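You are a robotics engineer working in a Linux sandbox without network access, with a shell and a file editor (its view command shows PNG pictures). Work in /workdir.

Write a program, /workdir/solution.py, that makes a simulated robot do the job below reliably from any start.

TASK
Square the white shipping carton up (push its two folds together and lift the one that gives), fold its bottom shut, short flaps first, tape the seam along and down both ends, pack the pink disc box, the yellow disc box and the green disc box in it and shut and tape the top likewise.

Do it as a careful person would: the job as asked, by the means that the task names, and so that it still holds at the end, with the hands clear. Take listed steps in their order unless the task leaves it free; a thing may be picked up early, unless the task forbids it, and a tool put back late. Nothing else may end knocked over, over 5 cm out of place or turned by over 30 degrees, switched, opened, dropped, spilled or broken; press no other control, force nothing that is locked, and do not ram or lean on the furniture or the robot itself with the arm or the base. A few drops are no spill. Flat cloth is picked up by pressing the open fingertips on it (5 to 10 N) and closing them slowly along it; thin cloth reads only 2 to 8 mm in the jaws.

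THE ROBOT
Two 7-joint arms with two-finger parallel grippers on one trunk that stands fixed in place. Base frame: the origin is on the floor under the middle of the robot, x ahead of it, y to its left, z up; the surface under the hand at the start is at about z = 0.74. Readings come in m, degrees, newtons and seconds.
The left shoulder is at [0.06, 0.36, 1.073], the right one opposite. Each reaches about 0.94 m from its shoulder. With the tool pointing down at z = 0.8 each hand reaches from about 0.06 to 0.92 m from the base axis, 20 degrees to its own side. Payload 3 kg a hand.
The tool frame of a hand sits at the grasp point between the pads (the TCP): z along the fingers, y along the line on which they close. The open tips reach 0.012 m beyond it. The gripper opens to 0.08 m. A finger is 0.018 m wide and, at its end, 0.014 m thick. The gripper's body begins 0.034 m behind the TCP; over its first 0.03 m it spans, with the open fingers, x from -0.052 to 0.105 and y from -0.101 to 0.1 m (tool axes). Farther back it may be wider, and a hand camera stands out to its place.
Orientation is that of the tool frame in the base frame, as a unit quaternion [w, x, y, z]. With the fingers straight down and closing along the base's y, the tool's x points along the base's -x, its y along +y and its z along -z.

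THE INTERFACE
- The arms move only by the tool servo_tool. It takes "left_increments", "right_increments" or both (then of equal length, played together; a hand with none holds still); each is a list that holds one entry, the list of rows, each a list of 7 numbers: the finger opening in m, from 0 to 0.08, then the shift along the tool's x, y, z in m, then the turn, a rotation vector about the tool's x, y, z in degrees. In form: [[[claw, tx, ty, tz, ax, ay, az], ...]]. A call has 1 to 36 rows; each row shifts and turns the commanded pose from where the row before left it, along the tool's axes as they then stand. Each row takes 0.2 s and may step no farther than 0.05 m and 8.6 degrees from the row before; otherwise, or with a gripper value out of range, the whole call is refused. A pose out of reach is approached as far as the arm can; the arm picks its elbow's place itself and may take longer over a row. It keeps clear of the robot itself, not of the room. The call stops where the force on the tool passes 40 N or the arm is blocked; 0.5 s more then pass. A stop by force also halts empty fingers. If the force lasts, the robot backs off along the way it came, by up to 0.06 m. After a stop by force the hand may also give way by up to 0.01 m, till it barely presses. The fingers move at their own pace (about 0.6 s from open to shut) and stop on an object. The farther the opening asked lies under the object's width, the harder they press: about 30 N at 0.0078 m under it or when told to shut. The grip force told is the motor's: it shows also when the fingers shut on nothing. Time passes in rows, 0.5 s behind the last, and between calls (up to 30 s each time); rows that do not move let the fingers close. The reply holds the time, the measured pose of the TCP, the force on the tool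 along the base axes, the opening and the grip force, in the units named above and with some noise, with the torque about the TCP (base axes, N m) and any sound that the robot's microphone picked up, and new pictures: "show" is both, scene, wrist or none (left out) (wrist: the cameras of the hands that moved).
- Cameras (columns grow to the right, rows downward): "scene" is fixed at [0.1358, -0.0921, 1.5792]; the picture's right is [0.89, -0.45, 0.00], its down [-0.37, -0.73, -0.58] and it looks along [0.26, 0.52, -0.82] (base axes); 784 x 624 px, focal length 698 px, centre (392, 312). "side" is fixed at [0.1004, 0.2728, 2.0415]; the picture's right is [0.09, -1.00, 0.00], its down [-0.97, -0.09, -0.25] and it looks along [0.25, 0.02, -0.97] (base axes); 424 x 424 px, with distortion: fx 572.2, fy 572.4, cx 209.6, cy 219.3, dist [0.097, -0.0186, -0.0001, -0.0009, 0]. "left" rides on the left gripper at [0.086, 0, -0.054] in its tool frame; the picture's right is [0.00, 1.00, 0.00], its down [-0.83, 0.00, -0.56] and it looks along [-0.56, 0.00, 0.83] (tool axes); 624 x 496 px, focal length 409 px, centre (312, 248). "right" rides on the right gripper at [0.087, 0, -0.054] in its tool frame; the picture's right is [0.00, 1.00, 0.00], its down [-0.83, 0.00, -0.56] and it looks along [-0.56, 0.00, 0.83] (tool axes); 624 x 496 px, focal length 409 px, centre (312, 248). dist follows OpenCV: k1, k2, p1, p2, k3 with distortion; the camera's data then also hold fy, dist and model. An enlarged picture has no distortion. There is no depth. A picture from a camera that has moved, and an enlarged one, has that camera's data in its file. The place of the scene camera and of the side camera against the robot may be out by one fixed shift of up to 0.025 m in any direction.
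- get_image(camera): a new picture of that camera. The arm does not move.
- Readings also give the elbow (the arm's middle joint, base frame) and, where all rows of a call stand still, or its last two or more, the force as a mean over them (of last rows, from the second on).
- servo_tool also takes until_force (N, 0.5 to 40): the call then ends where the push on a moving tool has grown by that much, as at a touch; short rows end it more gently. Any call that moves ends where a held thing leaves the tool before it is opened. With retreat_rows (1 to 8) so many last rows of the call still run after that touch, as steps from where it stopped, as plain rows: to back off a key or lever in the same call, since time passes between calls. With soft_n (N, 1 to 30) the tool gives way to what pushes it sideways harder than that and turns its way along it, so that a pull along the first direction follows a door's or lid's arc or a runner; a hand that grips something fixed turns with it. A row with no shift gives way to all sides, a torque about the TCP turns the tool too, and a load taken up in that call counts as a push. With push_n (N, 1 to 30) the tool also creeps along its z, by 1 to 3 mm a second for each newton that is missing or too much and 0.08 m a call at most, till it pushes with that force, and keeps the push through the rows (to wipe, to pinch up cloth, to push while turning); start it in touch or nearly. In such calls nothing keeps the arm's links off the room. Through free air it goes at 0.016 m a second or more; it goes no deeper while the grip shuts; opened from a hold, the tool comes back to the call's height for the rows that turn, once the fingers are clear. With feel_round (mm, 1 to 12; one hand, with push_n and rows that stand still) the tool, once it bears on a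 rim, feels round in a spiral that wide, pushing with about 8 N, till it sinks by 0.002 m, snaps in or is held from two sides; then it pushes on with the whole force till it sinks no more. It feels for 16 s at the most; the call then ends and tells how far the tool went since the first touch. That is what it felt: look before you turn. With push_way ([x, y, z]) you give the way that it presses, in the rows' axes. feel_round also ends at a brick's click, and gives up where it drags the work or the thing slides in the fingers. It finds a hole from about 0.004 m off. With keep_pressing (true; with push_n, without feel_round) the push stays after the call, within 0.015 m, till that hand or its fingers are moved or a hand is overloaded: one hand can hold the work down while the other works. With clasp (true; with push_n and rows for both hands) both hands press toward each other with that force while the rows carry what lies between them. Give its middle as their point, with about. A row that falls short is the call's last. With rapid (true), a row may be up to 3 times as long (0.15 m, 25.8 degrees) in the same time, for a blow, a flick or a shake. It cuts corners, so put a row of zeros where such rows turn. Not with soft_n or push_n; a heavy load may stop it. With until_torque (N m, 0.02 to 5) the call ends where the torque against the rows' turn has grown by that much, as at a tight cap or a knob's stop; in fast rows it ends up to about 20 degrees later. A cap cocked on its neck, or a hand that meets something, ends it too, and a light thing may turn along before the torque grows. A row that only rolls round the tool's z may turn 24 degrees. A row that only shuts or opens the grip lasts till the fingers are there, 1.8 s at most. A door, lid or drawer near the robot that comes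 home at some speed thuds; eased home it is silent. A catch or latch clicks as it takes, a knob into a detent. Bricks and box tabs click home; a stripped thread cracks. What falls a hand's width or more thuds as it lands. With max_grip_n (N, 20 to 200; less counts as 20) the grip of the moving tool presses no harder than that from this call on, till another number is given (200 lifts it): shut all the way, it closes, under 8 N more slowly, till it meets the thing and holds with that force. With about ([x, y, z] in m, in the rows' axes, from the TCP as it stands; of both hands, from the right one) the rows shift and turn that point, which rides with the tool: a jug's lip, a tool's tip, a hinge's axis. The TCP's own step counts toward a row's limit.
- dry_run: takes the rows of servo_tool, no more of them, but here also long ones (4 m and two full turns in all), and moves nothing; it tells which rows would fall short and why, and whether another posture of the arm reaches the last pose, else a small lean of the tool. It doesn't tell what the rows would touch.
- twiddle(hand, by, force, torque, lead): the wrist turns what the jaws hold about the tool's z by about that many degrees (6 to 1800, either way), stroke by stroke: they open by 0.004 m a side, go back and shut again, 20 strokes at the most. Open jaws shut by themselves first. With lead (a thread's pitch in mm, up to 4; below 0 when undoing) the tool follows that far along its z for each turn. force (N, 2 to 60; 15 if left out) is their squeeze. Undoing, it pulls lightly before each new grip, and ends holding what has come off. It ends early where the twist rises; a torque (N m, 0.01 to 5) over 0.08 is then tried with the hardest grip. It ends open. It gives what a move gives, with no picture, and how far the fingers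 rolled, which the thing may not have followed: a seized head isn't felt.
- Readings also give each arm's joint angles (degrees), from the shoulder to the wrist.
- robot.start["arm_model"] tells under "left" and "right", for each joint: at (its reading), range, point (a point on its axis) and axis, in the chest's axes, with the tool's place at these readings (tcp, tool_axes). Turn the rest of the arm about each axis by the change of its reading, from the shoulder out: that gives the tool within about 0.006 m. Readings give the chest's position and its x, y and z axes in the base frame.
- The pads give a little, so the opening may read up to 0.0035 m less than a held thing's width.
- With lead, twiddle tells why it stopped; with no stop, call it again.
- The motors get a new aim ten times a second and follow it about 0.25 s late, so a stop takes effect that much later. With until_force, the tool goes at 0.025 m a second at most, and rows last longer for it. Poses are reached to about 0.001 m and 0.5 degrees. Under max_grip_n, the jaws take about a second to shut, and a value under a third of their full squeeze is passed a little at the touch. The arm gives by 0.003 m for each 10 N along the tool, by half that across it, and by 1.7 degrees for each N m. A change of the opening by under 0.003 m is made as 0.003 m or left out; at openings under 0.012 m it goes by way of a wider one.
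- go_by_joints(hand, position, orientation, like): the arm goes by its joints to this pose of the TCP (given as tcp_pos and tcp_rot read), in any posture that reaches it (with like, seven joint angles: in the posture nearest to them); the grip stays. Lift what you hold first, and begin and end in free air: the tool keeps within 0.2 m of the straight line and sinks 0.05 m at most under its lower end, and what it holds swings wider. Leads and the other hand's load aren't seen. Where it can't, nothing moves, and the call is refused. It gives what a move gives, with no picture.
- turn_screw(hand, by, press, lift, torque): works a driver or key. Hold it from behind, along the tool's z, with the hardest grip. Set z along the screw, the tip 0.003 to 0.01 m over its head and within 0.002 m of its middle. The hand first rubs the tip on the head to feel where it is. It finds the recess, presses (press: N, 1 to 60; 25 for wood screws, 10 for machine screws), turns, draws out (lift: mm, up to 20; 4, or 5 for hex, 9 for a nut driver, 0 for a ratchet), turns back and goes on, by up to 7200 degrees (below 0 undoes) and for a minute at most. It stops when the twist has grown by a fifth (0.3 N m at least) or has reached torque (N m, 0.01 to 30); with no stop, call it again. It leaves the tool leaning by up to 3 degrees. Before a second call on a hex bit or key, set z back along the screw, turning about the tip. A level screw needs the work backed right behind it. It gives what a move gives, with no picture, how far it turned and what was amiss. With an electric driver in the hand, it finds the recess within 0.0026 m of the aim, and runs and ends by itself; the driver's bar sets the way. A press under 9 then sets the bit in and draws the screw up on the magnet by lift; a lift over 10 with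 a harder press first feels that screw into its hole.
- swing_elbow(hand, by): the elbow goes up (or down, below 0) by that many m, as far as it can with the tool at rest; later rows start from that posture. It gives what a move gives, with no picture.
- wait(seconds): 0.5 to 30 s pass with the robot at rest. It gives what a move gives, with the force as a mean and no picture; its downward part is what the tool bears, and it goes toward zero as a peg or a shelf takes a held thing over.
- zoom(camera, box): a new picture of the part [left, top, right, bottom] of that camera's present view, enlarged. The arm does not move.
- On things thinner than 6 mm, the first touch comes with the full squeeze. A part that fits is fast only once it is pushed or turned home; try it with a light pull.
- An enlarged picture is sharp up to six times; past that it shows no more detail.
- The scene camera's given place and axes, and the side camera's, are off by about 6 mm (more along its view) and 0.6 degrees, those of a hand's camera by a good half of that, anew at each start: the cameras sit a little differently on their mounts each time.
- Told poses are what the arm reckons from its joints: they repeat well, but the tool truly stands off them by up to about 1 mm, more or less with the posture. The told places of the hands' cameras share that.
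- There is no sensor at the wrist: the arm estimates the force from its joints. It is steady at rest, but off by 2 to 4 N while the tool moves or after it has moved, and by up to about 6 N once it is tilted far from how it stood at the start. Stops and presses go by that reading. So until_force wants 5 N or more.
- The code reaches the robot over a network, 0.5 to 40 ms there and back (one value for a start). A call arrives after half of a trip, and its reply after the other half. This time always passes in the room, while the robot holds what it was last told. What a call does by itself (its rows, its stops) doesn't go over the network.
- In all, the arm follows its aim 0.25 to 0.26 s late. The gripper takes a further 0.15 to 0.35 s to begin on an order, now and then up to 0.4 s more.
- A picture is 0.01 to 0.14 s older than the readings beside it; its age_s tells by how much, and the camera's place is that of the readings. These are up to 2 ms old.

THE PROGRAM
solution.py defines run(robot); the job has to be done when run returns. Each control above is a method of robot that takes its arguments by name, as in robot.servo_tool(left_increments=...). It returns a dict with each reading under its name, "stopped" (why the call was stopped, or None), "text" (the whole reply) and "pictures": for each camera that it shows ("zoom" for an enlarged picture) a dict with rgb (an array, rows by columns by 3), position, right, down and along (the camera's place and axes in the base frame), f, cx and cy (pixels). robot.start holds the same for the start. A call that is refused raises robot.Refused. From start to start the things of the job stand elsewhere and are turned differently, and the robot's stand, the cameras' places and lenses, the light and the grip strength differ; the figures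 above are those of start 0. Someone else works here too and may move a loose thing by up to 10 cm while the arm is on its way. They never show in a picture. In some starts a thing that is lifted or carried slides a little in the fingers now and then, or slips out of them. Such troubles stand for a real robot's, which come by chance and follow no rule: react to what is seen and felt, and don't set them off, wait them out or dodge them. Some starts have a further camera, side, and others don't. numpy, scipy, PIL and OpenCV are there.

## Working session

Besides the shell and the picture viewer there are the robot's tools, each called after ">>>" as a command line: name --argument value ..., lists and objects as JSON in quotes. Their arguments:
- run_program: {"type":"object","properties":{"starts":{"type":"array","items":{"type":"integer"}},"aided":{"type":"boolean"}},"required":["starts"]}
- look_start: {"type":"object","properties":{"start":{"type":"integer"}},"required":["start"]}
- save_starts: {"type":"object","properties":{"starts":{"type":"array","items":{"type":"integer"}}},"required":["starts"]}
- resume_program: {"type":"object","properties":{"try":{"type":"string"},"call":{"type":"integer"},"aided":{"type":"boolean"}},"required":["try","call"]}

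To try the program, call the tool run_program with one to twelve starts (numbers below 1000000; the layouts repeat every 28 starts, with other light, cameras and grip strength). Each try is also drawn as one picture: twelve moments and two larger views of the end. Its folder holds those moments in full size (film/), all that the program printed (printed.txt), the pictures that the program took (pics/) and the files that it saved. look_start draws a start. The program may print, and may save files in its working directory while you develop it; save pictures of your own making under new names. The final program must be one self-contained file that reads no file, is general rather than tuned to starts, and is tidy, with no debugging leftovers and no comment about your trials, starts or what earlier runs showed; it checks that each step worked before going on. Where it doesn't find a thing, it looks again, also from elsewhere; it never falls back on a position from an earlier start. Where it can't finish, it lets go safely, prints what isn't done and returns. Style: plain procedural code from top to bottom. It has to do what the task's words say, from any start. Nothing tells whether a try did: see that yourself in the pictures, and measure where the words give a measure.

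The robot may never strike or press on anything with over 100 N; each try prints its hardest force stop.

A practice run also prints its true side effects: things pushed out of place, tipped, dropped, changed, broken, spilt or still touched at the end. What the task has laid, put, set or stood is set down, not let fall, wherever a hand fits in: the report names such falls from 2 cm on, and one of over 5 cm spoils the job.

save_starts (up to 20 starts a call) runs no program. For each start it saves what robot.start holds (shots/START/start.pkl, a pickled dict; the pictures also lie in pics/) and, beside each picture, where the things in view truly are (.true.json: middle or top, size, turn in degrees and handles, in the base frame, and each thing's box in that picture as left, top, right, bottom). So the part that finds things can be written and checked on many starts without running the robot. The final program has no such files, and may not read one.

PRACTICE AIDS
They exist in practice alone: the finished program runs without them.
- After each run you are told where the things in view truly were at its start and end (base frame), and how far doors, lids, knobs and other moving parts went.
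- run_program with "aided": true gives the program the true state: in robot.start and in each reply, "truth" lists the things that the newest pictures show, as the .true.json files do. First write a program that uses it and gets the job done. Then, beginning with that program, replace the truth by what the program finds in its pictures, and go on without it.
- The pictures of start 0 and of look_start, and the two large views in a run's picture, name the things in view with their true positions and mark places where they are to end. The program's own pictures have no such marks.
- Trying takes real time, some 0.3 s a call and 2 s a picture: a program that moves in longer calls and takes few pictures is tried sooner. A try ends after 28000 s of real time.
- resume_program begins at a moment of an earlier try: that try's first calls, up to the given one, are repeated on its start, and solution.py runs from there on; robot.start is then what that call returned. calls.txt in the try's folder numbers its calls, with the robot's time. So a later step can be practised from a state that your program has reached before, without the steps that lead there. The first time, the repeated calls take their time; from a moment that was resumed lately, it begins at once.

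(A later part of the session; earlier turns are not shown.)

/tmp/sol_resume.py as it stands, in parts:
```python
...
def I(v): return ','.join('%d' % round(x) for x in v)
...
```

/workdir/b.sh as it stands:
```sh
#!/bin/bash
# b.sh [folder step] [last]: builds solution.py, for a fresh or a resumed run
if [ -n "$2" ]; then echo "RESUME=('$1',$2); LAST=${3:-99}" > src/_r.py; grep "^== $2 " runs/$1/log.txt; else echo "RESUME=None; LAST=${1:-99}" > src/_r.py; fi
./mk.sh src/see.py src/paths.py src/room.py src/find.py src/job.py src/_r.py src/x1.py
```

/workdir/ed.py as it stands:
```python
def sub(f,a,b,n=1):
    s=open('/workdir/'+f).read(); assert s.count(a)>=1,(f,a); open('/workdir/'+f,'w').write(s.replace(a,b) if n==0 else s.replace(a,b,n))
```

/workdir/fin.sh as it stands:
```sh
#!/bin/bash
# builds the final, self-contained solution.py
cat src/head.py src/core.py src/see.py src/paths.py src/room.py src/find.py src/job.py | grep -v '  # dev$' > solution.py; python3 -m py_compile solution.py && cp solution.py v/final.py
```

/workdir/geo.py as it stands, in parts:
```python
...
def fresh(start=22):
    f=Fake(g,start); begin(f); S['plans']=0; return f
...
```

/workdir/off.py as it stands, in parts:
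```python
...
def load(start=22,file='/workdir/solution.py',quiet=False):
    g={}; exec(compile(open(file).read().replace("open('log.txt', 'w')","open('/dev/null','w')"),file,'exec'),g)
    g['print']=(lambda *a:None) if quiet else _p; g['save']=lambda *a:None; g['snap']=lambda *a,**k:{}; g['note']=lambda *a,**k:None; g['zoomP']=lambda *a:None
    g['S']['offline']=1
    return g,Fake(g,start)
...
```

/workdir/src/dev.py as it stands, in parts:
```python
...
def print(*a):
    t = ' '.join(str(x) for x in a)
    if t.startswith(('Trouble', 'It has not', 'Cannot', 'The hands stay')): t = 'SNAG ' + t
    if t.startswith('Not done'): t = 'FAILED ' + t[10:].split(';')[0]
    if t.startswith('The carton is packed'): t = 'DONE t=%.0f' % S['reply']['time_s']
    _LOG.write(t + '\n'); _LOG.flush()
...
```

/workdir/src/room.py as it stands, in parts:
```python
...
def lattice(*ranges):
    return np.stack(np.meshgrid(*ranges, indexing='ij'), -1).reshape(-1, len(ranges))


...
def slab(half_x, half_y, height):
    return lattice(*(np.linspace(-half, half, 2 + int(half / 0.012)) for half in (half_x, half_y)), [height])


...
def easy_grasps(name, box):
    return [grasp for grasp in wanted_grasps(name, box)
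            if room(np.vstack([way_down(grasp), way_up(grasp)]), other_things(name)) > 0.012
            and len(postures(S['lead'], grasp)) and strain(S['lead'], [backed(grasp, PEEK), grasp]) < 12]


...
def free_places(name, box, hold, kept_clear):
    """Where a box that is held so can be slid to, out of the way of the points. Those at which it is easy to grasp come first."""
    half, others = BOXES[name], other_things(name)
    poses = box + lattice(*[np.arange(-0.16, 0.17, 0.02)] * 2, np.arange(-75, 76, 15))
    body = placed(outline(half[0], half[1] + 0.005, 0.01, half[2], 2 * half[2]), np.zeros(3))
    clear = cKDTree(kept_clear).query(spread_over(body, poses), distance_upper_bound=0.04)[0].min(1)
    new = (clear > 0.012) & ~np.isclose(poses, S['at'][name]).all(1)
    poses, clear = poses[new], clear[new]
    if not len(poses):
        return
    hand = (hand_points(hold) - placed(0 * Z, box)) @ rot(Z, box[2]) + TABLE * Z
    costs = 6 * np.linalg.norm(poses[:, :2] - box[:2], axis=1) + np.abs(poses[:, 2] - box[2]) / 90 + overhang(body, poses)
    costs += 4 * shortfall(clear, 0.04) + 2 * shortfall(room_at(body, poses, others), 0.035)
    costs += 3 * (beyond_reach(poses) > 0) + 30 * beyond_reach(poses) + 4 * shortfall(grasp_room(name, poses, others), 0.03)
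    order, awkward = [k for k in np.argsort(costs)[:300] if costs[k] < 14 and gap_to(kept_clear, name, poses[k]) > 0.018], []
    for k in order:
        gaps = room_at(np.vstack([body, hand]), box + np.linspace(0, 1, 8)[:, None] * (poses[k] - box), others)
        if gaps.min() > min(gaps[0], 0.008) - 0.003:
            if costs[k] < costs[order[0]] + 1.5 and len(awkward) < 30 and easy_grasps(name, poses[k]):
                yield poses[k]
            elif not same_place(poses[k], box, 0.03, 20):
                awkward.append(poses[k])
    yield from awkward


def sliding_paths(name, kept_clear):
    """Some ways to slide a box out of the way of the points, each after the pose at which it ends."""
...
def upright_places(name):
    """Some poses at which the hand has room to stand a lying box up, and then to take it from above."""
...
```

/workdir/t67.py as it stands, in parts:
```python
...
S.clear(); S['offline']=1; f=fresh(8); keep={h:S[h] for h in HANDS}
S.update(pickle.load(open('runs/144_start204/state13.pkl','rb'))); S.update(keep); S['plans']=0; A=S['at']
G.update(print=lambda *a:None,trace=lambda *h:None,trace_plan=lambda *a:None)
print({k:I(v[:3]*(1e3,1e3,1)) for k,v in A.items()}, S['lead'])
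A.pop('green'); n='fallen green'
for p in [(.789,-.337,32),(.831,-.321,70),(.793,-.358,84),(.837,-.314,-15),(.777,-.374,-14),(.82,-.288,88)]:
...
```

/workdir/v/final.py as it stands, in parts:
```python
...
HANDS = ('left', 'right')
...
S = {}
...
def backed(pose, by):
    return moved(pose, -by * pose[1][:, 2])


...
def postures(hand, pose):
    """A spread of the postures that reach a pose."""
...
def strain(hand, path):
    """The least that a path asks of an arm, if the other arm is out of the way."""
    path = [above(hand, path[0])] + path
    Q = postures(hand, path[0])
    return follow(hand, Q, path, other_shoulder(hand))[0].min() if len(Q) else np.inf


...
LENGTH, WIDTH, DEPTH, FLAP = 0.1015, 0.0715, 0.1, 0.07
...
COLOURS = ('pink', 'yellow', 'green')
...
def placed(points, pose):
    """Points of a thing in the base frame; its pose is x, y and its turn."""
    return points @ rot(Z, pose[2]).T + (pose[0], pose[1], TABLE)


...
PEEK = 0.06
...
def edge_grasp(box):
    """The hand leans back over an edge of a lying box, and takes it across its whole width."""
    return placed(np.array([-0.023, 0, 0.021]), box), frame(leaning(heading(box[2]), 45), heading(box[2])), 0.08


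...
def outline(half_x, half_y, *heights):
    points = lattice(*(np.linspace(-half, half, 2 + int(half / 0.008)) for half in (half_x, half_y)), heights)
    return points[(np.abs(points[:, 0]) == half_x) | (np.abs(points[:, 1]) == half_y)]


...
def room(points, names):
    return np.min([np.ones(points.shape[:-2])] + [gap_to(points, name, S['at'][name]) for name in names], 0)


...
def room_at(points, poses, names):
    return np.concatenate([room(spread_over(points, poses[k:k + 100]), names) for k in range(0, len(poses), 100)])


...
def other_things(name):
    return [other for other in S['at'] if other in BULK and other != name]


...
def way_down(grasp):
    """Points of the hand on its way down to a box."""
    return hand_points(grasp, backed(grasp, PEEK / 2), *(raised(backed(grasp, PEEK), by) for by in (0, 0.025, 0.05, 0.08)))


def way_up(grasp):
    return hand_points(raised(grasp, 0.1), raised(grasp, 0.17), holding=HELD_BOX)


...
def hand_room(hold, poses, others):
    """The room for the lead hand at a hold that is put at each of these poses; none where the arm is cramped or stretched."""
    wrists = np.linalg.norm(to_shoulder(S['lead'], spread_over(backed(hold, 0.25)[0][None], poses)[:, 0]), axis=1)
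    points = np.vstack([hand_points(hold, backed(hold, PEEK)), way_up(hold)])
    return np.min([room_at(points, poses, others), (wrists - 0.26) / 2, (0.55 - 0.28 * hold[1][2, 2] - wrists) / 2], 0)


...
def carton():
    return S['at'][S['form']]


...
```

View /workdir/runs/144_start204/s03_snag.png

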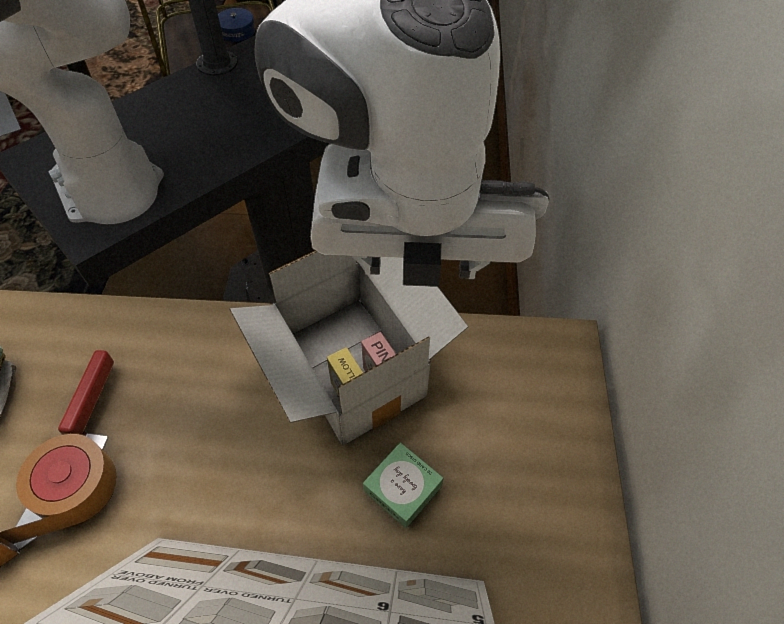

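```bash
cd /workdir && ./b.sh && cat > t68.py <<'E'
import sys; sys.argv=sys.argv[:1]
from t5 import *
import geo; G=geo.g
S.clear(); S['offline']=1; f=fresh(8); keep={h:S[h] for h in HANDS}
S.update(pickle.load(open('runs/144_start204/state13.pkl','rb'))); S.update(keep); S['plans']=0; A=S['at']
G.update(print=lambda *a:None,trace=lambda *h:None,trace_plan=lambda *a:None)
A.pop('green'); n='fallen green'; A[n]=np.array((.789,-.337,32)); others=other_things(n)
xs,ys=np.arange(.55,1.0,.04),np.arange(.05,-.62,-.04); t0=time.time()
body=outline(.045,.045,.01,.03)
print('     '+' '.join('%4d'%(y*100) for y in ys))
for x in xs[::-1]:
    row=''
    for y in ys:
        P=np.array([(x,y,a) for a in range(0,360,15)],float); g=edge_grasp(0*Z)
        if room_at(body,P[:1],others)[0]<.005: row+='    #'; continue
        hr=hand_room(g,P,others); c=0; e=0
        for k in np.nonzero(hr>.012)[0]:
            c+=1; gg=edge_grasp(P[k]); e+= e<2 and len(postures('right',gg))>0 and room(np.vstack([way_down(gg),way_up(gg)]),others)>.012 and strain('right',[backed(gg,PEEK),gg])<12
        row+=' %2d/%d'%(c,e)
    print('%4d'%(x*100),row,flush=True)
    if time.time()-t0>70: break
E
timeout 100 python3 t68.py; ./fin.sh
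```

```text
        5    1   -3   -6  -11  -15  -19  -23  -27  -31  -35  -39  -43  -47  -51  -54  -59
  99     #    #    #    #    #    #  0/0  0/0  0/0  0/0  0/0  0/0  0/0  0/0  0/0  0/0  0/0
  95     #    #    #    #    #  0/0  0/0  1/0  0/0  0/0  0/0  0/0  0/0  0/0  0/0  0/0  0/0
  91     #    #    #    #  0/0  0/0  0/0  0/0  0/0  0/0  0/0  0/0  0/0  0/0  0/0  0/0  0/0
  87     #    #    #  0/0  0/0  0/0  0/0  0/0  0/0  0/0  0/0  0/0  0/0  0/0  0/0  0/0  0/0
  83     #    #  1/1  1/1  0/0  0/0  0/0  0/0  0/0  0/0  0/0  0/0  0/0  0/0  0/0  0/0  0/0
  79     #  3/2  2/2  0/0  0/0  0/0  0/0  0/0  0/0  0/0  0/0  0/0  0/0  0/0  0/0  0/0  0/0
  75   3/2  3/2  3/2  1/1  0/0  0/0  0/0  0/0  0/0  0/0  0/0  0/0  0/0  0/0  0/0  0/0  0/0
  71   5/2  4/2  3/2  2/2  0/0  0/0  0/0  0/0  0/0  0/0  0/0  0/0  0/0  0/0  0/0  0/0  0/0
  67   5/2  4/2  3/2  0/0  0/0  0/0  0/0  0/0  0/0  0/0  0/0  0/0  0/0  0/0  1/1  0/0  0/0
  63   5/2  5/2  3/2  0/0  0/0  0/0  0/0  0/0  0/0  0/0  0/0  0/0  0/0  5/2  0/0  0/0  0/0
  59   6/2  5/2  5/2  0/0  0/0  0/0  0/0  0/0  0/0  0/0  0/0  0/0  0/0  4/2  0/0  0/0  0/0
  55   8/2  7/2  8/2  2/2  0/0  0/0  0/0  0/0  0/0  0/0  0/0  0/0  0/0  2/2  1/0  0/0  0/0
```

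```bash
cd /workdir && ls -l --time-style=+%T runs/144_*/printed.txt runs/144_*/film.png | awk '{print $6,$7}' | head -8; python3 - <<'E'
from ed import sub
import inspect; print(inspect.signature(sub))
p='src/room.py'; s=open(p).read()
a="""    poses = box + lattice(*[np.arange(-0.16, 0.17, 0.02)] * 2, np.arange(-75, 76, 15))
"""
b="""    shifts = np.arange(-0.16, 0.17, 0.02)
    if name not in COLOURS:
        shifts = np.r_[shifts, np.arange(0.2, 0.33, 0.04), -np.arange(0.2, 0.33, 0.04)]
    poses = box + lattice(shifts, shifts, np.arange(-75, 76, 15))
"""
assert a in s; s=s.replace(a,b)
a="""        gaps = room_at(np.vstack([body, hand]), box + np.linspace(0, 1, 8)[:, None] * (poses[k] - box), others)
"""
b="""        shares = np.linspace(0, 1, 8 if name in COLOURS else 14)[:, None]
        gaps = room_at(np.vstack([body, hand]), box + shares * (poses[k] - box), others)
"""
assert a in s; s=s.replace(a,b)
open(p,'w').write(s)
E
./b.sh && cat > t69.py <<'E'
import sys; sys.argv=sys.argv[:1]
from t5 import *
import geo; G=geo.g
S.clear(); S['offline']=1; f=fresh(8); keep={h:S[h] for h in HANDS}
S.update(pickle.load(open('runs/144_start204/state13.pkl','rb'))); S.update(keep); S['plans']=0; A=S['at']
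G.update(print=lambda *a:None,trace=lambda *h:None,trace_plan=lambda *a:None)
A.pop('green'); n='fallen green'
for p in [(.789,-.337,32),(.83,-.25,70)]:
  A[n]=np.array(p,float)
  for it in range(4):
    t0=time.time(); W=sliding_paths(n,placed(slab(LENGTH,WIDTH,.04),carton()))
    if not W: print('none'); break
    e=len(easy_grasps(n,W[0][0])); print(I(A[n]*(1e3,1e3,1)),'->',I(W[0][0]*(1e3,1e3,1)),'ways',len(W),'easy',e,round(time.time()-t0,1),flush=True); A[n]=W[0][0]
    if e: print(' places',len(upright_places(n))); break
E
timeout 150 python3 t69.py; ./fin.sh
```

```text
00:00:00 runs/144_start200/film.png
13:19:17 runs/144_start200/printed.txt
00:00:00 runs/144_start204/film.png
13:19:16 runs/144_start204/printed.txt
00:00:00 runs/144_start212/film.png
13:19:25 runs/144_start212/printed.txt
00:00:00 runs/144_start213/film.png
13:19:16 runs/144_start213/printed.txt
(f, a, b, n=1)
789,-337,32 -> 829,-317,-13 ways 8 easy 0 51.9
829,-317,-13 -> 829,-277,-13 ways 5 easy 0 58.4
```

```bash
cd /workdir && cp old/src144/room.py src/room.py && ./fin.sh && cmp solution.py v/final_144.py && python3 lint.py | grep -v shadow | head; wc -l solution.py; grep -n "# dev\|open(\|pickle\|truth\|/workdir\|RESUM\|judge(\|note(\| I(" solution.py | head; head -22 solution.py
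```

```text
undefined []
unused ['box_shape', 'edgewise_gun_shape', 'edgewise_gun_spots', 'run']
2247 lines; >120: 75  >130: 0
{'arms': 4, 'at': 50, 'casts': 3, 'chest': 2, 'corner': 5, 'fallen tape gun': 1, 'flat carton': 1, 'flat place': 2, 'form': 22, 'gun place': 7, 'heard': 4, 'held': 11, 'inward': 10, 'lane': 3, 'lead': 19, 'leaflet': 1, 'left': 3, 'mounts': 4, 'reply': 6, 'right': 7, 'robot': 7, 'slots': 5, 'tape gun': 1, 'views': 3, 'wall': 5, 'work': 15}
2246 solution.py
"""Squares a flat carton up, folds and tapes its bottom, packs three disc boxes, and folds and tapes its top.

Things are found by fitting their shapes to the edges in the pictures of the hands' cameras. The pose of a thing is its x, y and
turn on the table; that of a hand is its place, axes and opening. STEPS, at the end, lists the job with a check for each step.
S holds what is known so far: the hands' commanded poses, the last reply, and under 'at' the pose of each thing.
"""
import itertools
import re

import cv2
import numpy as np
from scipy.spatial import cKDTree
from scipy.spatial.transform import Rotation

X, Y, Z = np.eye(3)
HANDS = ('left', 'right')
SIDE = {'left': 1, 'right': -1}
TABLE, TALLEST = 0.74, 1.01
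TIP = np.array([0, 0, 0.012])
EYE = np.array([0.0865, 0, -0.054])
S = {}
```

>>> run_program --starts '[222,223,224,225,226,227,228,229,230,231,232,233]'

```text
start 222: the program ran to its end; ended at 1014 s after 409 calls; force stops 0; side effects: none; picture: runs/145_start222/film.png
truly, at the start (base frame, m): white shipping carton middle [0.605, 0.222, 0.741], turned -86.0 degrees; disc box middle [0.444, 0.431, 0.778], turned -98.0 degrees; white shipping carton inside top [0.56, 0.219, 0.813], turned -86.0 degrees; disc box middle [0.57, 0.458, 0.778], turned 123.0 degrees; disc box middle [0.72, 0.446, 0.778], turned -85.0 degrees; white shipping carton back bottom flap middle [0.529, 0.076, 0.75], turned to 0.0 degrees (shut 90.0, open 0.0); white shipping carton back wall middle [0.614, 0.082, 0.75], turned to 178.0 degrees (shut 90.0, open 0.0); white shipping carton front bottom flap middle [0.519, 0.216, 0.741], turned to 0.0 degrees (shut 90.0, open 0.0); white shipping carton left bottom flap middle [0.521, 0.246, 0.747], turned to 0.0 degrees (shut 90.0, open 0.0); red tape gun middle [0.572, -0.144, 0.769], turned -10.0 degrees; white shipping carton back top flap middle [0.7, 0.088, 0.75], turned to 0.0 degrees (shut 90.0, open 0.0); white shipping carton left wall middle [0.602, 0.252, 0.747], turned to 2.0 degrees (shut 90.0, open 0.0); white shipping carton front top flap middle [0.69, 0.228, 0.741], turned to 0.0 degrees (shut 90.0, open 0.0); white shipping carton left top flap middle [0.684, 0.258, 0.747], turned to 0.0 degrees (shut 90.0, open 0.0)
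truly, at the end (base frame, m): white shipping carton middle [0.517, 0.153, 0.791], turned 2.0 degrees; disc box middle [0.567, 0.111, 0.784], turned 2.0 degrees; white shipping carton inside top [0.519, 0.082, 0.747], turned 2.0 degrees; disc box middle [0.566, 0.058, 0.784], turned -178.0 degrees; disc box middle [0.467, 0.104, 0.784], turned -178.0 degrees; white shipping carton left top flap middle [0.453, 0.079, 0.838], turned to 90.0 degrees (shut 90.0, open 0.0); white shipping carton back top flap middle [0.521, 0.046, 0.841], turned to 90.1 degrees (shut 90.0, open 0.0); white shipping carton front top flap middle [0.518, 0.118, 0.841], turned to 90.3 degrees (shut 90.0, open 0.0); white shipping carton back wall middle [0.522, 0.01, 0.791], turned to 90.2 degrees (shut 90.0, open 0.0); white shipping carton right top flap middle [0.585, 0.084, 0.838], turned to 90.0 degrees (shut 90.0, open 0.0); white shipping carton left wall middle [0.418, 0.078, 0.791], turned to 89.8 degrees (shut 90.0, open 0.0)
truly, parts that move: white shipping carton back bottom flap turns from 90 (shut) to 0 (open) degrees: 0 at the start, -1.7 to 90.4 on the way, 90 at the end; white shipping carton back wall turns from 90 (shut) to 0 (open) degrees: 178 at the start, 48.6 to 178 on the way, 90.2 at the end; white shipping carton front bottom flap turns from 90 (shut) to 0 (open) degrees: 0 at the start, 0 to 90.3 on the way, 90 at the end; white shipping carton left bottom flap turns from 90 (shut) to 0 (open) degrees: 0 at the start, 0 to 109 on the way, 89.7 at the end; white shipping carton back top flap turns from 90 (shut) to 0 (open) degrees: 0 at the start, -108.2 to 90.3 on the way, 90.1 at the end; white shipping carton left wall turns from 90 (shut) to 0 (open) degrees: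 2 at the start, 2 to 131.4 on the way, 89.8 at the end; white shipping carton front top flap turns from 90 (shut) to 0 (open) degrees: 0 at the start, -106.5 to 90.3 on the way, 90.3 at the end; white shipping carton left top flap turns from 90 (shut) to 0 (open) degrees: 0 at the start, 0 to 101.6 on the way, 90 at the end
The carton is packed and taped.

start 223: the program ran to its end; ended at 1031 s after 416 calls; force stops 0; side effects: none; picture: runs/145_start223/film.png
truly, at the start (base frame, m): white shipping carton middle [0.529, 0.355, 0.741], turned -101.0 degrees; disc box middle [0.356, 0.47, 0.778], turned -9.0 degrees; white shipping carton inside top [0.485, 0.364, 0.813], turned -101.0 degrees; disc box middle [0.326, 0.401, 0.778], turned -27.0 degrees; disc box middle [0.486, 0.531, 0.778], turned -111.0 degrees; white shipping carton right top flap middle [0.575, 0.172, 0.744], turned to -0.0 degrees (shut 90.0, open 0.0); red tape gun middle [0.557, -0.18, 0.769], turned 3.0 degrees; white shipping carton right wall middle [0.495, 0.188, 0.744], turned to 2.0 degrees (shut 90.0, open 0.0); white shipping carton back top flap middle [0.585, 0.201, 0.75], turned to 0.0 degrees (shut 90.0, open 0.0); white shipping carton left bottom flap middle [0.454, 0.401, 0.747], turned to 0.0 degrees (shut 90.0, open 0.0); white shipping carton back wall middle [0.501, 0.218, 0.75], turned to 178.0 degrees (shut 90.0, open 0.0); white shipping carton front bottom flap middle [0.445, 0.372, 0.741], turned to 0.0 degrees (shut 90.0, open 0.0); white shipping carton left wall middle [0.535, 0.385, 0.747], turned to 2.0 degrees (shut 90.0, open 0.0); white shipping carton right bottom flap middle [0.415, 0.205, 0.744], turned to -0.0 degrees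 (shut 90.0, open 0.0); white shipping carton back bottom flap middle [0.417, 0.235, 0.75], turned to 0.0 degrees (shut 90.0, open 0.0); leaflet middle [0.785, 0.239, 0.873], turned -93.0 degrees
truly, at the end (base frame, m): white shipping carton middle [0.496, 0.159, 0.791], turned 0.0 degrees; disc box middle [0.544, 0.115, 0.784], turned 180.0 degrees; white shipping carton inside top [0.496, 0.088, 0.747], turned 0.0 degrees; disc box middle [0.45, 0.115, 0.784], turned 0.0 degrees; white shipping carton back top flap middle [0.496, 0.051, 0.841], turned to 90.1 degrees (shut 90.0, open 0.0); white shipping carton left top flap middle [0.43, 0.088, 0.838], turned to 90.0 degrees (shut 90.0, open 0.0); white shipping carton front top flap middle [0.496, 0.124, 0.841], turned to 90.3 degrees (shut 90.0, open 0.0); white shipping carton back wall middle [0.496, 0.016, 0.791], turned to 90.2 degrees (shut 90.0, open 0.0); white shipping carton right top flap middle [0.562, 0.088, 0.838], turned to 90.0 degrees (shut 90.0, open 0.0); white shipping carton left wall middle [0.394, 0.087, 0.791], turned to 89.8 degrees (shut 90.0, open 0.0)
truly, parts that move: white shipping carton right top flap turns from 90 (shut) to 0 (open) degrees: -0 at the start, -0 to 101.8 on the way, 90 at the end; white shipping carton right wall turns from 90 (shut) to 0 (open) degrees: 2 at the start, 2 to 131.6 on the way, 89.8 at the end; white shipping carton back top flap turns from 90 (shut) to 0 (open) degrees: 0 at the start, -108.2 to 90.3 on the way, 90.1 at the end; white shipping carton left bottom flap turns from 90 (shut) to 0 (open) degrees: 0 at the start, 0 to 109.3 on the way, 89.7 at the end; white shipping carton back wall turns from 90 (shut) to 0 (open) degrees: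 178 at the start, 48.4 to 178 on the way, 90.2 at the end; white shipping carton front bottom flap turns from 90 (shut) to 0 (open) degrees: 0 at the start, -0.4 to 90.3 on the way, 90 at the end; white shipping carton left wall turns from 90 (shut) to 0 (open) degrees: 2 at the start, 2 to 131.6 on the way, 89.8 at the end; white shipping carton right bottom flap turns from 90 (shut) to 0 (open) degrees: -0 at the start, -0 to 108.1 on the way, 89.7 at the end
The carton is packed and taped.

start 224: the program ran to its end; ended at 1210 s after 497 calls; force stops 0; side effects: none; picture: runs/145_start224/film.png
truly, at the start (base frame, m): white shipping carton middle [0.442, 0.258, 0.741], turned -80.0 degrees; disc box middle [0.413, 0.495, 0.778], turned -157.0 degrees; white shipping carton inside top [0.398, 0.25, 0.813], turned -80.0 degrees; disc box middle [0.524, 0.452, 0.778], turned 118.0 degrees; disc box middle [0.592, 0.553, 0.778], turned 82.0 degrees; white shipping carton left wall middle [0.437, 0.288, 0.747], turned to 2.0 degrees (shut 90.0, open 0.0); white shipping carton left bottom flap middle [0.356, 0.274, 0.747], turned to 0.0 degrees (shut 90.0, open 0.0); white shipping carton left top flap middle [0.517, 0.302, 0.747], turned to 0.0 degrees (shut 90.0, open 0.0); white shipping carton front bottom flap middle [0.358, 0.243, 0.741], turned to 0.0 degrees (shut 90.0, open 0.0); white shipping carton back bottom flap middle [0.382, 0.106, 0.75], turned to 0.0 degrees (shut 90.0, open 0.0); white shipping carton right bottom flap middle [0.39, 0.077, 0.744], turned to -0.0 degrees (shut 90.0, open 0.0); white shipping carton front top flap middle [0.526, 0.273, 0.741], turned to 0.0 degrees (shut 90.0, open 0.0);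 white shipping carton back wall middle [0.466, 0.12, 0.75], turned to 178.0 degrees (shut 90.0, open 0.0); white shipping carton right wall middle [0.471, 0.09, 0.744], turned to 2.0 degrees (shut 90.0, open 0.0); red tape gun middle [0.47, -0.082, 0.769], turned -4.0 degrees; white shipping carton back top flap middle [0.55, 0.135, 0.75], turned to 0.0 degrees (shut 90.0, open 0.0)
truly, at the end (base frame, m): white shipping carton middle [0.447, 0.231, 0.791], turned -3.0 degrees; disc box middle [0.497, 0.183, 0.784], turned -2.0 degrees; white shipping carton inside top [0.444, 0.16, 0.747], turned -3.0 degrees; disc box middle [0.493, 0.129, 0.784], turned 178.0 degrees; disc box middle [0.401, 0.189, 0.784], turned 177.0 degrees; white shipping carton back top flap middle [0.448, 0.123, 0.841], turned to 90.1 degrees (shut 90.0, open 0.0); white shipping carton left top flap middle [0.381, 0.164, 0.838], turned to 90.0 degrees (shut 90.0, open 0.0); white shipping carton front top flap middle [0.445, 0.196, 0.841], turned to 90.3 degrees (shut 90.0, open 0.0); white shipping carton back wall middle [0.447, 0.088, 0.791], turned to 92.7 degrees (shut 90.0, open 0.0); white shipping carton right top flap middle [0.513, 0.155, 0.838], turned to 90.0 degrees (shut 90.0, open 0.0)
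truly, parts that move: white shipping carton left wall turns from 90 (shut) to 0 (open) degrees: 2 at the start, 2 to 119.6 on the way, 87.3 at the end; white shipping carton left bottom flap turns from 90 (shut) to 0 (open) degrees: 0 at the start, 0 to 108.5 on the way, 89.7 at the end; white shipping carton left top flap turns from 90 (shut) to 0 (open) degrees: 0 at the start, 0 to 101.8 on the way, 90 at the end; white shipping carton front bottom flap turns from 90 (shut) to 0 (open) degrees: 0 at the start, -0.7 to 90.3 on the way, 90 at the end; white shipping carton back bottom flap turns from 90 (shut) to 0 (open) degrees: 0 at the start, -1.8 to 90.3 on the way, 90 at the end; white shipping carton right bottom flap turns from 90 (shut) to 0 (open) degrees: -0 at the start, -0 to 109.7 on the way, 89.7 at the end; white shipping carton front top flap turns from 90 (shut) to 0 (open) degrees: 0 at the start, -108.5 to 90.3 on the way, 90.3 at the end; white shipping carton back wall turns from 90 (shut) to 0 (open) degrees: 178 at the start, 60.4 to 178 on the way, 92.7 at the end
It has not worked to tape the top.
The carton is packed and taped.

start 225: the program ran to its end; ended at 1029 s after 415 calls; force stops 0; side effects: none; picture: runs/145_start225/film.png
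truly, at the start (base frame, m): white shipping carton middle [0.634, 0.234, 0.741], turned -99.0 degrees; disc box middle [0.47, 0.375, 0.778], turned 111.0 degrees; white shipping carton inside top [0.59, 0.241, 0.813], turned -99.0 degrees; disc box middle [0.609, 0.514, 0.778], turned -98.0 degrees; disc box middle [0.548, 0.405, 0.778], turned 112.0 degrees; white shipping carton back bottom flap middle [0.528, 0.109, 0.75], turned to 0.0 degrees (shut 90.0, open 0.0); white shipping carton right bottom flap middle [0.527, 0.078, 0.744], turned to -0.0 degrees (shut 90.0, open 0.0); white shipping carton right wall middle [0.608, 0.066, 0.744], turned to 2.0 degrees (shut 90.0, open 0.0); white shipping carton back wall middle [0.613, 0.096, 0.75], turned to 178.0 degrees (shut 90.0, open 0.0); white shipping carton left bottom flap middle [0.557, 0.276, 0.747], turned to 0.0 degrees (shut 90.0, open 0.0); white shipping carton front bottom flap middle [0.549, 0.247, 0.741], turned to 0.0 degrees (shut 90.0, open 0.0); white shipping carton right top flap middle [0.689, 0.054, 0.744], turned to -0.0 degrees (shut 90.0, open 0.0); white shipping carton back top flap middle [0.697, 0.083, 0.75], turned to 0.0 degrees (shut 90.0, open 0.0); white shipping carton left wall middle [0.638, 0.264, 0.747], turned to 2.0 degrees (shut 90.0, open 0.0)
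truly, at the end (base frame, m): white shipping carton middle [0.557, 0.181, 0.791], turned -1.0 degrees; disc box middle [0.605, 0.138, 0.784], turned 180.0 degrees; white shipping carton inside top [0.555, 0.11, 0.747], turned -1.0 degrees; disc box middle [0.604, 0.082, 0.784], turned 179.0 degrees; disc box middle [0.511, 0.139, 0.784], turned 0.0 degrees; white shipping carton back top flap middle [0.555, 0.074, 0.841], turned to 90.1 degrees (shut 90.0, open 0.0); white shipping carton left top flap middle [0.489, 0.111, 0.838], turned to 90.0 degrees (shut 90.0, open 0.0); white shipping carton front top flap middle [0.556, 0.146, 0.841], turned to 90.3 degrees (shut 90.0, open 0.0); white shipping carton back wall middle [0.554, 0.038, 0.791], turned to 90.1 degrees (shut 90.0, open 0.0); white shipping carton right top flap middle [0.622, 0.109, 0.838], turned to 90.0 degrees (shut 90.0, open 0.0)
truly, parts that move: white shipping carton back bottom flap turns from 90 (shut) to 0 (open) degrees: 0 at the start, -1.8 to 90.3 on the way, 90 at the end; white shipping carton right bottom flap turns from 90 (shut) to 0 (open) degrees: -0 at the start, -0 to 107.7 on the way, 89.7 at the end; white shipping carton right wall turns from 90 (shut) to 0 (open) degrees: 2 at the start, 2 to 131.2 on the way, 89.9 at the end; white shipping carton back wall turns from 90 (shut) to 0 (open) degrees: 178 at the start, 48.8 to 178 on the way, 90.1 at the end; white shipping carton left bottom flap turns from 90 (shut) to 0 (open) degrees: 0 at the start, 0 to 107.3 on the way, 89.7 at the end; white shipping carton front bottom flap turns from 90 (shut) to 0 (open) degrees: 0 at the start, 0 to 90.3 on the way, 90 at the end; white shipping carton right top flap turns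 from 90 (shut) to 0 (open) degrees: -0 at the start, -0 to 100.1 on the way, 90 at the end; white shipping carton back top flap turns from 90 (shut) to 0 (open) degrees: 0 at the start, -107.3 to 90.3 on the way, 90.1 at the end
The carton is packed and taped.

start 226: the program ran to its end; ended at 1025 s after 413 calls; force stops 0; side effects: none; picture: runs/145_start226/film.png
truly, at the start (base frame, m): white shipping carton middle [0.553, 0.167, 0.741], turned -88.0 degrees; disc box middle [0.604, 0.334, 0.778], turned 118.0 degrees; white shipping carton inside top [0.508, 0.165, 0.813], turned -88.0 degrees; disc box middle [0.476, 0.361, 0.778], turned 31.0 degrees; disc box middle [0.737, 0.425, 0.778], turned 119.0 degrees; white shipping carton back bottom flap middle [0.473, 0.024, 0.75], turned to 0.0 degrees (shut 90.0, open 0.0); white shipping carton back wall middle [0.558, 0.027, 0.75], turned to 178.0 degrees (shut 90.0, open 0.0); white shipping carton right bottom flap middle [0.477, -0.006, 0.744], turned to -0.0 degrees (shut 90.0, open 0.0); white shipping carton right wall middle [0.559, -0.003, 0.744], turned to 2.0 degrees (shut 90.0, open 0.0); white shipping carton front bottom flap middle [0.468, 0.164, 0.741], turned to 0.0 degrees (shut 90.0, open 0.0); white shipping carton left bottom flap middle [0.47, 0.194, 0.747], turned to 0.0 degrees (shut 90.0, open 0.0); white shipping carton left wall middle [0.552, 0.197, 0.747], turned to 2.0 degrees (shut 90.0, open 0.0); white shipping carton back top flap middle [0.643, 0.03, 0.75], turned to 0.0 degrees (shut 90.0, open 0.0); white shipping carton right top flap middle [0.641, 0.0, 0.744], turned to -0.0 degrees (shut 90.0, open 0.0); white shipping carton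 front top flap middle [0.638, 0.17, 0.741], turned to 0.0 degrees (shut 90.0, open 0.0); white shipping carton left top flap middle [0.634, 0.2, 0.747], turned to 0.0 degrees (shut 90.0, open 0.0)
truly, at the end (base frame, m): white shipping carton middle [0.554, 0.157, 0.791], turned 0.0 degrees; disc box middle [0.602, 0.113, 0.784], turned -180.0 degrees; white shipping carton inside top [0.555, 0.085, 0.747], turned 0.0 degrees; disc box middle [0.601, 0.059, 0.784], turned -180.0 degrees; disc box middle [0.505, 0.111, 0.784], turned 180.0 degrees; white shipping carton back top flap middle [0.555, 0.049, 0.841], turned to 90.1 degrees (shut 90.0, open 0.0); white shipping carton left top flap middle [0.489, 0.085, 0.838], turned to 90.0 degrees (shut 90.0, open 0.0); white shipping carton front top flap middle [0.554, 0.121, 0.841], turned to 90.3 degrees (shut 90.0, open 0.0); white shipping carton back wall middle [0.555, 0.014, 0.791], turned to 90.1 degrees (shut 90.0, open 0.0); white shipping carton right top flap middle [0.621, 0.086, 0.838], turned to 90.0 degrees (shut 90.0, open 0.0); white shipping carton left wall middle [0.453, 0.085, 0.791], turned to 89.9 degrees (shut 90.0, open 0.0)
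truly, parts that move: white shipping carton back bottom flap turns from 90 (shut) to 0 (open) degrees: 0 at the start, -1.7 to 90.3 on the way, 90 at the end; white shipping carton back wall turns from 90 (shut) to 0 (open) degrees: 178 at the start, 48 to 178 on the way, 90.1 at the end; white shipping carton right bottom flap turns from 90 (shut) to 0 (open) degrees: -0 at the start, -0 to 107.2 on the way, 89.7 at the end; white shipping carton right wall turns from 90 (shut) to 0 (open) degrees: 2 at the start, 2 to 132 on the way, 89.9 at the end; white shipping carton front bottom flap turns from 90 (shut) to 0 (open) degrees: 0 at the start, -0.8 to 90.3 on the way, 90 at the end; white shipping carton left bottom flap turns from 90 (shut) to 0 (open) degrees: 0 at the start, 0 to 108.2 on the way, 89.7 at the end; white shipping carton left wall turns from 90 (shut) to 0 (open) degrees: 2 at the start, 2 to 132 on the way, 89.9 at the end; white shipping carton back top flap turns from 90 (shut) to 0 (open) degrees: 0 at the start, -106.7 to 90.4 on the way, 90.1 at the end
The carton is packed and taped.

start 227: the program ran to its end; ended at 1086 s after 437 calls; force stops 0; side effects: none; picture: runs/145_start227/film.png
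truly, at the start (base frame, m): white shipping carton middle [0.543, 0.175, 0.741], turned -128.0 degrees; disc box middle [0.402, 0.461, 0.778], turned 150.0 degrees; white shipping carton inside top [0.508, 0.202, 0.813], turned -128.0 degrees; disc box middle [0.523, 0.417, 0.778], turned -158.0 degrees; disc box middle [0.632, 0.428, 0.778], turned 103.0 degrees; white shipping carton back wall middle [0.458, 0.064, 0.75], turned to 178.0 degrees (shut 90.0, open 0.0); white shipping carton right wall middle [0.439, 0.04, 0.744], turned to 2.0 degrees (shut 90.0, open 0.0); white shipping carton back top flap middle [0.526, 0.012, 0.75], turned to 0.0 degrees (shut 90.0, open 0.0); white shipping carton back bottom flap middle [0.39, 0.116, 0.75], turned to 0.0 degrees (shut 90.0, open 0.0); white shipping carton right top flap middle [0.505, -0.01, 0.744], turned to -0.0 degrees (shut 90.0, open 0.0); white shipping carton right bottom flap middle [0.374, 0.09, 0.744], turned to -0.0 degrees (shut 90.0, open 0.0); white shipping carton left wall middle [0.561, 0.199, 0.747], turned to 2.0 degrees (shut 90.0, open 0.0); white shipping carton front top flap middle [0.611, 0.123, 0.741], turned to 0.0 degrees (shut 90.0, open 0.0); white shipping carton front bottom flap middle [0.475, 0.227, 0.741], turned to 0.0 degrees (shut 90.0, open 0.0); white shipping carton left top flap middle [0.626, 0.149, 0.747], turned to 0.0 degrees (shut 90.0, open 0.0); white shipping carton left bottom flap middle [0.496, 0.249, 0.747], turned to 0.0 degrees (shut 90.0, open 0.0)
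truly, at the end (base frame, m): white shipping carton middle [0.503, 0.165, 0.791], turned 5.0 degrees; white shipping carton inside top [0.51, 0.094, 0.747], turned 5.0 degrees; disc box middle [0.557, 0.071, 0.784], turned 5.0 degrees; disc box middle [0.462, 0.116, 0.784], turned -175.0 degrees; white shipping carton back top flap middle [0.513, 0.058, 0.841], turned to 90.1 degrees (shut 90.0, open 0.0); white shipping carton left top flap middle [0.444, 0.088, 0.838], turned to 90.0 degrees (shut 90.0, open 0.0); white shipping carton front top flap middle [0.507, 0.129, 0.841], turned to 90.3 degrees (shut 90.0, open 0.0); white shipping carton back wall middle [0.516, 0.022, 0.791], turned to 90.2 degrees (shut 90.0, open 0.0); white shipping carton right top flap middle [0.576, 0.099, 0.838], turned to 90.0 degrees (shut 90.0, open 0.0)
truly, parts that move: white shipping carton back wall turns from 90 (shut) to 0 (open) degrees: 178 at the start, 48.4 to 178 on the way, 90.2 at the end; white shipping carton right wall turns from 90 (shut) to 0 (open) degrees: 2 at the start, 2 to 131.6 on the way, 89.8 at the end; white shipping carton back top flap turns from 90 (shut) to 0 (open) degrees: 0 at the start, -107.7 to 90.3 on the way, 90.1 at the end; white shipping carton back bottom flap turns from 90 (shut) to 0 (open) degrees: 0 at the start, -1.5 to 90.3 on the way, 90 at the end; white shipping carton right top flap turns from 90 (shut) to 0 (open) degrees: -0 at the start, -0 to 101.8 on the way, 90 at the end; white shipping carton right bottom flap turns from 90 (shut) to 0 (open) degrees: -0 at the start, -0 to 106.9 on the way, 89.7 at the end; white shipping carton left wall turns from 90 (shut) to 0 (open) degrees: 2 at the start, 2 to 131.6 on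 the way, 89.8 at the end; white shipping carton front top flap turns from 90 (shut) to 0 (open) degrees: 0 at the start, -107.2 to 90.3 on the way, 90.3 at the end
The carton is packed and taped.

start 228: the program ran to its end; ended at 1098 s after 446 calls; force stops 0; side effects: none; picture: runs/145_start228/film.png
truly, at the start (base frame, m): white shipping carton middle [0.632, 0.17, 0.741], turned -165.0 degrees; disc box middle [0.506, 0.516, 0.778], turned 111.0 degrees; white shipping carton inside top [0.62, 0.213, 0.813], turned -165.0 degrees; disc box middle [0.417, 0.399, 0.778], turned -114.0 degrees; disc box middle [0.689, 0.491, 0.778], turned 152.0 degrees; white shipping carton back top flap middle [0.519, 0.051, 0.75], turned to 0.0 degrees (shut 90.0, open 0.0); white shipping carton back wall middle [0.497, 0.134, 0.75], turned to 178.0 degrees (shut 90.0, open 0.0); red tape gun middle [0.589, -0.136, 0.769], turned 10.0 degrees; white shipping carton back bottom flap middle [0.475, 0.217, 0.75], turned to 0.0 degrees (shut 90.0, open 0.0); white shipping carton right bottom flap middle [0.446, 0.206, 0.744], turned to -0.0 degrees (shut 90.0, open 0.0); white shipping carton front top flap middle [0.654, 0.088, 0.741], turned to 0.0 degrees (shut 90.0, open 0.0); white shipping carton left top flap middle [0.682, 0.099, 0.747], turned to 0.0 degrees (shut 90.0, open 0.0); white shipping carton left wall middle [0.661, 0.178, 0.747], turned to 2.0 degrees (shut 90.0, open 0.0); white shipping carton front bottom flap middle [0.61, 0.253, 0.741], turned to 0.0 degrees (shut 90.0, open 0.0); white shipping carton left bottom flap middle [0.64, 0.257, 0.747], turned to 0.0 degrees (shut 90.0, open 0.0)
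truly, at the end (base frame, m): white shipping carton middle [0.523, 0.173, 0.791], turned -1.0 degrees; disc box middle [0.571, 0.129, 0.784], turned 0.0 degrees; white shipping carton inside top [0.523, 0.102, 0.747], turned -1.0 degrees; disc box middle [0.57, 0.076, 0.784], turned 0.0 degrees; disc box middle [0.478, 0.128, 0.784], turned -1.0 degrees; white shipping carton back top flap middle [0.523, 0.066, 0.841], turned to 90.1 degrees (shut 90.0, open 0.0); white shipping carton left top flap middle [0.457, 0.102, 0.838], turned to 90.0 degrees (shut 90.0, open 0.0); white shipping carton front top flap middle [0.523, 0.138, 0.841], turned to 90.3 degrees (shut 90.0, open 0.0); white shipping carton back wall middle [0.522, 0.03, 0.791], turned to 90.1 degrees (shut 90.0, open 0.0); white shipping carton right top flap middle [0.589, 0.101, 0.838], turned to 90.0 degrees (shut 90.0, open 0.0); white shipping carton left wall middle [0.421, 0.102, 0.791], turned to 89.9 degrees (shut 90.0, open 0.0)
truly, parts that move: white shipping carton back top flap turns from 90 (shut) to 0 (open) degrees: 0 at the start, -106.4 to 90.4 on the way, 90.1 at the end; white shipping carton back wall turns from 90 (shut) to 0 (open) degrees: 178 at the start, 48.3 to 178 on the way, 90.1 at the end; white shipping carton back bottom flap turns from 90 (shut) to 0 (open) degrees: 0 at the start, -1.7 to 90.3 on the way, 90 at the end; white shipping carton right bottom flap turns from 90 (shut) to 0 (open) degrees: -0 at the start, -0 to 109.4 on the way, 89.7 at the end; white shipping carton front top flap turns from 90 (shut) to 0 (open) degrees: 0 at the start, -106.5 to 90.3 on the way, 90.3 at the end; white shipping carton left top flap turns from 90 (shut) to 0 (open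) degrees: 0 at the start, 0 to 101.6 on the way, 90 at the end; white shipping carton left wall turns from 90 (shut) to 0 (open) degrees: 2 at the start, 2 to 131.7 on the way, 89.9 at the end; white shipping carton front bottom flap turns from 90 (shut) to 0 (open) degrees: 0 at the start, -1.5 to 90.3 on the way, 90 at the end
The carton is packed and taped.

start 229: the program ran to its end; ended at 1233 s after 506 calls; force stops 0; side effects: none; picture: runs/145_start229/film.png
truly, at the start (base frame, m): white shipping carton middle [0.45, 0.295, 0.741], turned -58.0 degrees; disc box middle [0.44, 0.49, 0.778], turned -171.0 degrees; white shipping carton inside top [0.412, 0.272, 0.813], turned -58.0 degrees; disc box middle [0.562, 0.467, 0.778], turned -57.0 degrees; disc box middle [0.529, 0.583, 0.778], turned -122.0 degrees; red tape gun middle [0.615, -0.109, 0.769], turned 6.0 degrees; white shipping carton back bottom flap middle [0.452, 0.131, 0.75], turned to 0.0 degrees (shut 90.0, open 0.0); white shipping carton back wall middle [0.524, 0.176, 0.75], turned to 178.0 degrees (shut 90.0, open 0.0); white shipping carton back top flap middle [0.597, 0.221, 0.75], turned to 0.0 degrees (shut 90.0, open 0.0); white shipping carton left wall middle [0.434, 0.321, 0.747], turned to 2.0 degrees (shut 90.0, open 0.0); white shipping carton left bottom flap middle [0.365, 0.277, 0.747], turned to 0.0 degrees (shut 90.0, open 0.0); white shipping carton left top flap middle [0.504, 0.364, 0.747], turned to 0.0 degrees (shut 90.0, open 0.0); white shipping carton front bottom flap middle [0.378, 0.25, 0.741], turned to 0.0 degrees (shut 90.0, open 0.0); white shipping carton front top flap middle [0.523, 0.34, 0.741], turned to 0.0 degrees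 (shut 90.0, open 0.0); folded baby t-shirt middle [0.539, -0.321, 0.79], turned -90.0 degrees; folded baby t-shirt middle [0.539, -0.326, 0.77], turned -89.0 degrees
truly, at the end (base frame, m): white shipping carton middle [0.505, 0.175, 0.791], turned -1.0 degrees; disc box middle [0.554, 0.133, 0.784], turned 0.0 degrees; white shipping carton inside top [0.504, 0.103, 0.747], turned -1.0 degrees; white shipping carton back top flap middle [0.51, 0.067, 0.841], turned to 90.1 degrees (shut 90.0, open 0.0); white shipping carton left top flap middle [0.441, 0.105, 0.838], turned to 90.0 degrees (shut 90.0, open 0.0); white shipping carton front top flap middle [0.505, 0.139, 0.841], turned to 90.3 degrees (shut 90.0, open 0.0); white shipping carton right top flap middle [0.574, 0.101, 0.838], turned to 90.0 degrees (shut 90.0, open 0.0); white shipping carton back wall middle [0.51, 0.032, 0.791], turned to 92.7 degrees (shut 90.0, open 0.0); white shipping carton left wall middle [0.406, 0.104, 0.791], turned to 87.3 degrees (shut 90.0, open 0.0)
truly, parts that move: white shipping carton back bottom flap turns from 90 (shut) to 0 (open) degrees: 0 at the start, -1.5 to 90.3 on the way, 90 at the end; white shipping carton back wall turns from 90 (shut) to 0 (open) degrees: 178 at the start, 61.5 to 178 on the way, 92.7 at the end; white shipping carton back top flap turns from 90 (shut) to 0 (open) degrees: 0 at the start, -106.8 to 90.3 on the way, 90.1 at the end; white shipping carton left wall turns from 90 (shut) to 0 (open) degrees: 2 at the start, 2 to 118.5 on the way, 87.3 at the end; white shipping carton left bottom flap turns from 90 (shut) to 0 (open) degrees: 0 at the start, 0 to 108.5 on the way, 89.7 at the end; white shipping carton left top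 flap turns from 90 (shut) to 0 (open) degrees: 0 at the start, 0 to 101.8 on the way, 90 at the end; white shipping carton front bottom flap turns from 90 (shut) to 0 (open) degrees: 0 at the start, -0.6 to 90.3 on the way, 90 at the end; white shipping carton front top flap turns from 90 (shut) to 0 (open) degrees: 0 at the start, -110.3 to 90.3 on the way, 90.3 at the end
Trouble while trying to tape the bottom: a move was stopped: stopped in row 12 (right hand): the held thing left the tool; the commanded pose is now the measured one.
The carton is packed and taped.

start 230: the program ran to its end; ended at 1080 s after 430 calls; force stops 0; side effects: none; picture: runs/145_start230/film.png
truly, at the start (base frame, m): white shipping carton middle [0.515, 0.25, 0.741], turned -8.0 degrees; disc box middle [0.685, 0.446, 0.778], turned -130.0 degrees; white shipping carton inside top [0.509, 0.206, 0.813], turned -8.0 degrees; disc box middle [0.575, 0.428, 0.778], turned -130.0 degrees; disc box middle [0.475, 0.501, 0.778], turned -166.0 degrees; red tape gun middle [0.626, -0.116, 0.769], turned 23.0 degrees; white shipping carton back bottom flap middle [0.641, 0.146, 0.75], turned to 0.0 degrees (shut 90.0, open 0.0); white shipping carton front bottom flap middle [0.503, 0.166, 0.741], turned to 0.0 degrees (shut 90.0, open 0.0); white shipping carton left bottom flap middle [0.473, 0.174, 0.747], turned to 0.0 degrees (shut 90.0, open 0.0); white shipping carton back wall middle [0.653, 0.23, 0.75], turned to 178.0 degrees (shut 90.0, open 0.0); white shipping carton left wall middle [0.485, 0.255, 0.747], turned to 2.0 degrees (shut 90.0, open 0.0); white shipping carton left top flap middle [0.497, 0.336, 0.747], turned to 0.0 degrees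 (shut 90.0, open 0.0); white shipping carton front top flap middle [0.527, 0.335, 0.742], turned to 0.0 degrees (shut 90.0, open 0.0); white shipping carton back top flap middle [0.666, 0.315, 0.75], turned to 0.0 degrees (shut 90.0, open 0.0)
truly, at the end (base frame, m): white shipping carton middle [0.522, 0.194, 0.791], turned 1.0 degrees; disc box middle [0.567, 0.153, 0.784], turned 1.0 degrees; white shipping carton inside top [0.523, 0.123, 0.747], turned 1.0 degrees; disc box middle [0.571, 0.1, 0.784], turned 1.0 degrees; disc box middle [0.475, 0.151, 0.784], turned -2.0 degrees; white shipping carton back top flap middle [0.523, 0.087, 0.841], turned to 90.1 degrees (shut 90.0, open 0.0); white shipping carton left top flap middle [0.457, 0.122, 0.838], turned to 90.0 degrees (shut 90.0, open 0.0); white shipping carton front top flap middle [0.522, 0.159, 0.841], turned to 90.3 degrees (shut 90.0, open 0.0); white shipping carton back wall middle [0.524, 0.051, 0.791], turned to 90.2 degrees (shut 90.0, open 0.0); white shipping carton right top flap middle [0.589, 0.124, 0.838], turned to 90.0 degrees (shut 90.0, open 0.0); white shipping carton left wall middle [0.421, 0.121, 0.791], turned to 89.8 degrees (shut 90.0, open 0.0)
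truly, parts that move: white shipping carton back bottom flap turns from 90 (shut) to 0 (open) degrees: 0 at the start, -1.7 to 90.3 on the way, 90 at the end; white shipping carton front bottom flap turns from 90 (shut) to 0 (open) degrees: 0 at the start, -1.5 to 90.3 on the way, 90 at the end; white shipping carton left bottom flap turns from 90 (shut) to 0 (open) degrees: 0 at the start, 0 to 107.9 on the way, 89.7 at the end; white shipping carton back wall turns from 90 (shut) to 0 (open) degrees: 178 at the start, 49 to 178 on the way, 90.2 at the end; white shipping carton left wall turns from 90 (shut) to 0 (open) degrees: 2 at the start, 2 to 131 on the way, 89.8 at the end; white shipping carton left top flap turns from 90 (shut) to 0 (open) degrees: 0 at the start, 0 to 101.8 on the way, 90 at the end; white shipping carton front top flap turns from 90 (shut) to 0 (open) degrees: 0 at the start, -109.3 to 90.3 on the way, 90.3 at the end; white shipping carton back top flap turns from 90 (shut) to 0 (open) degrees: 0 at the start, -106.3 to 90.3 on the way, 90.1 at the end
The carton is packed and taped.

start 231: the program ran to its end; ended at 1127 s after 466 calls; force stops 0; side effects: none; picture: runs/145_start231/film.png
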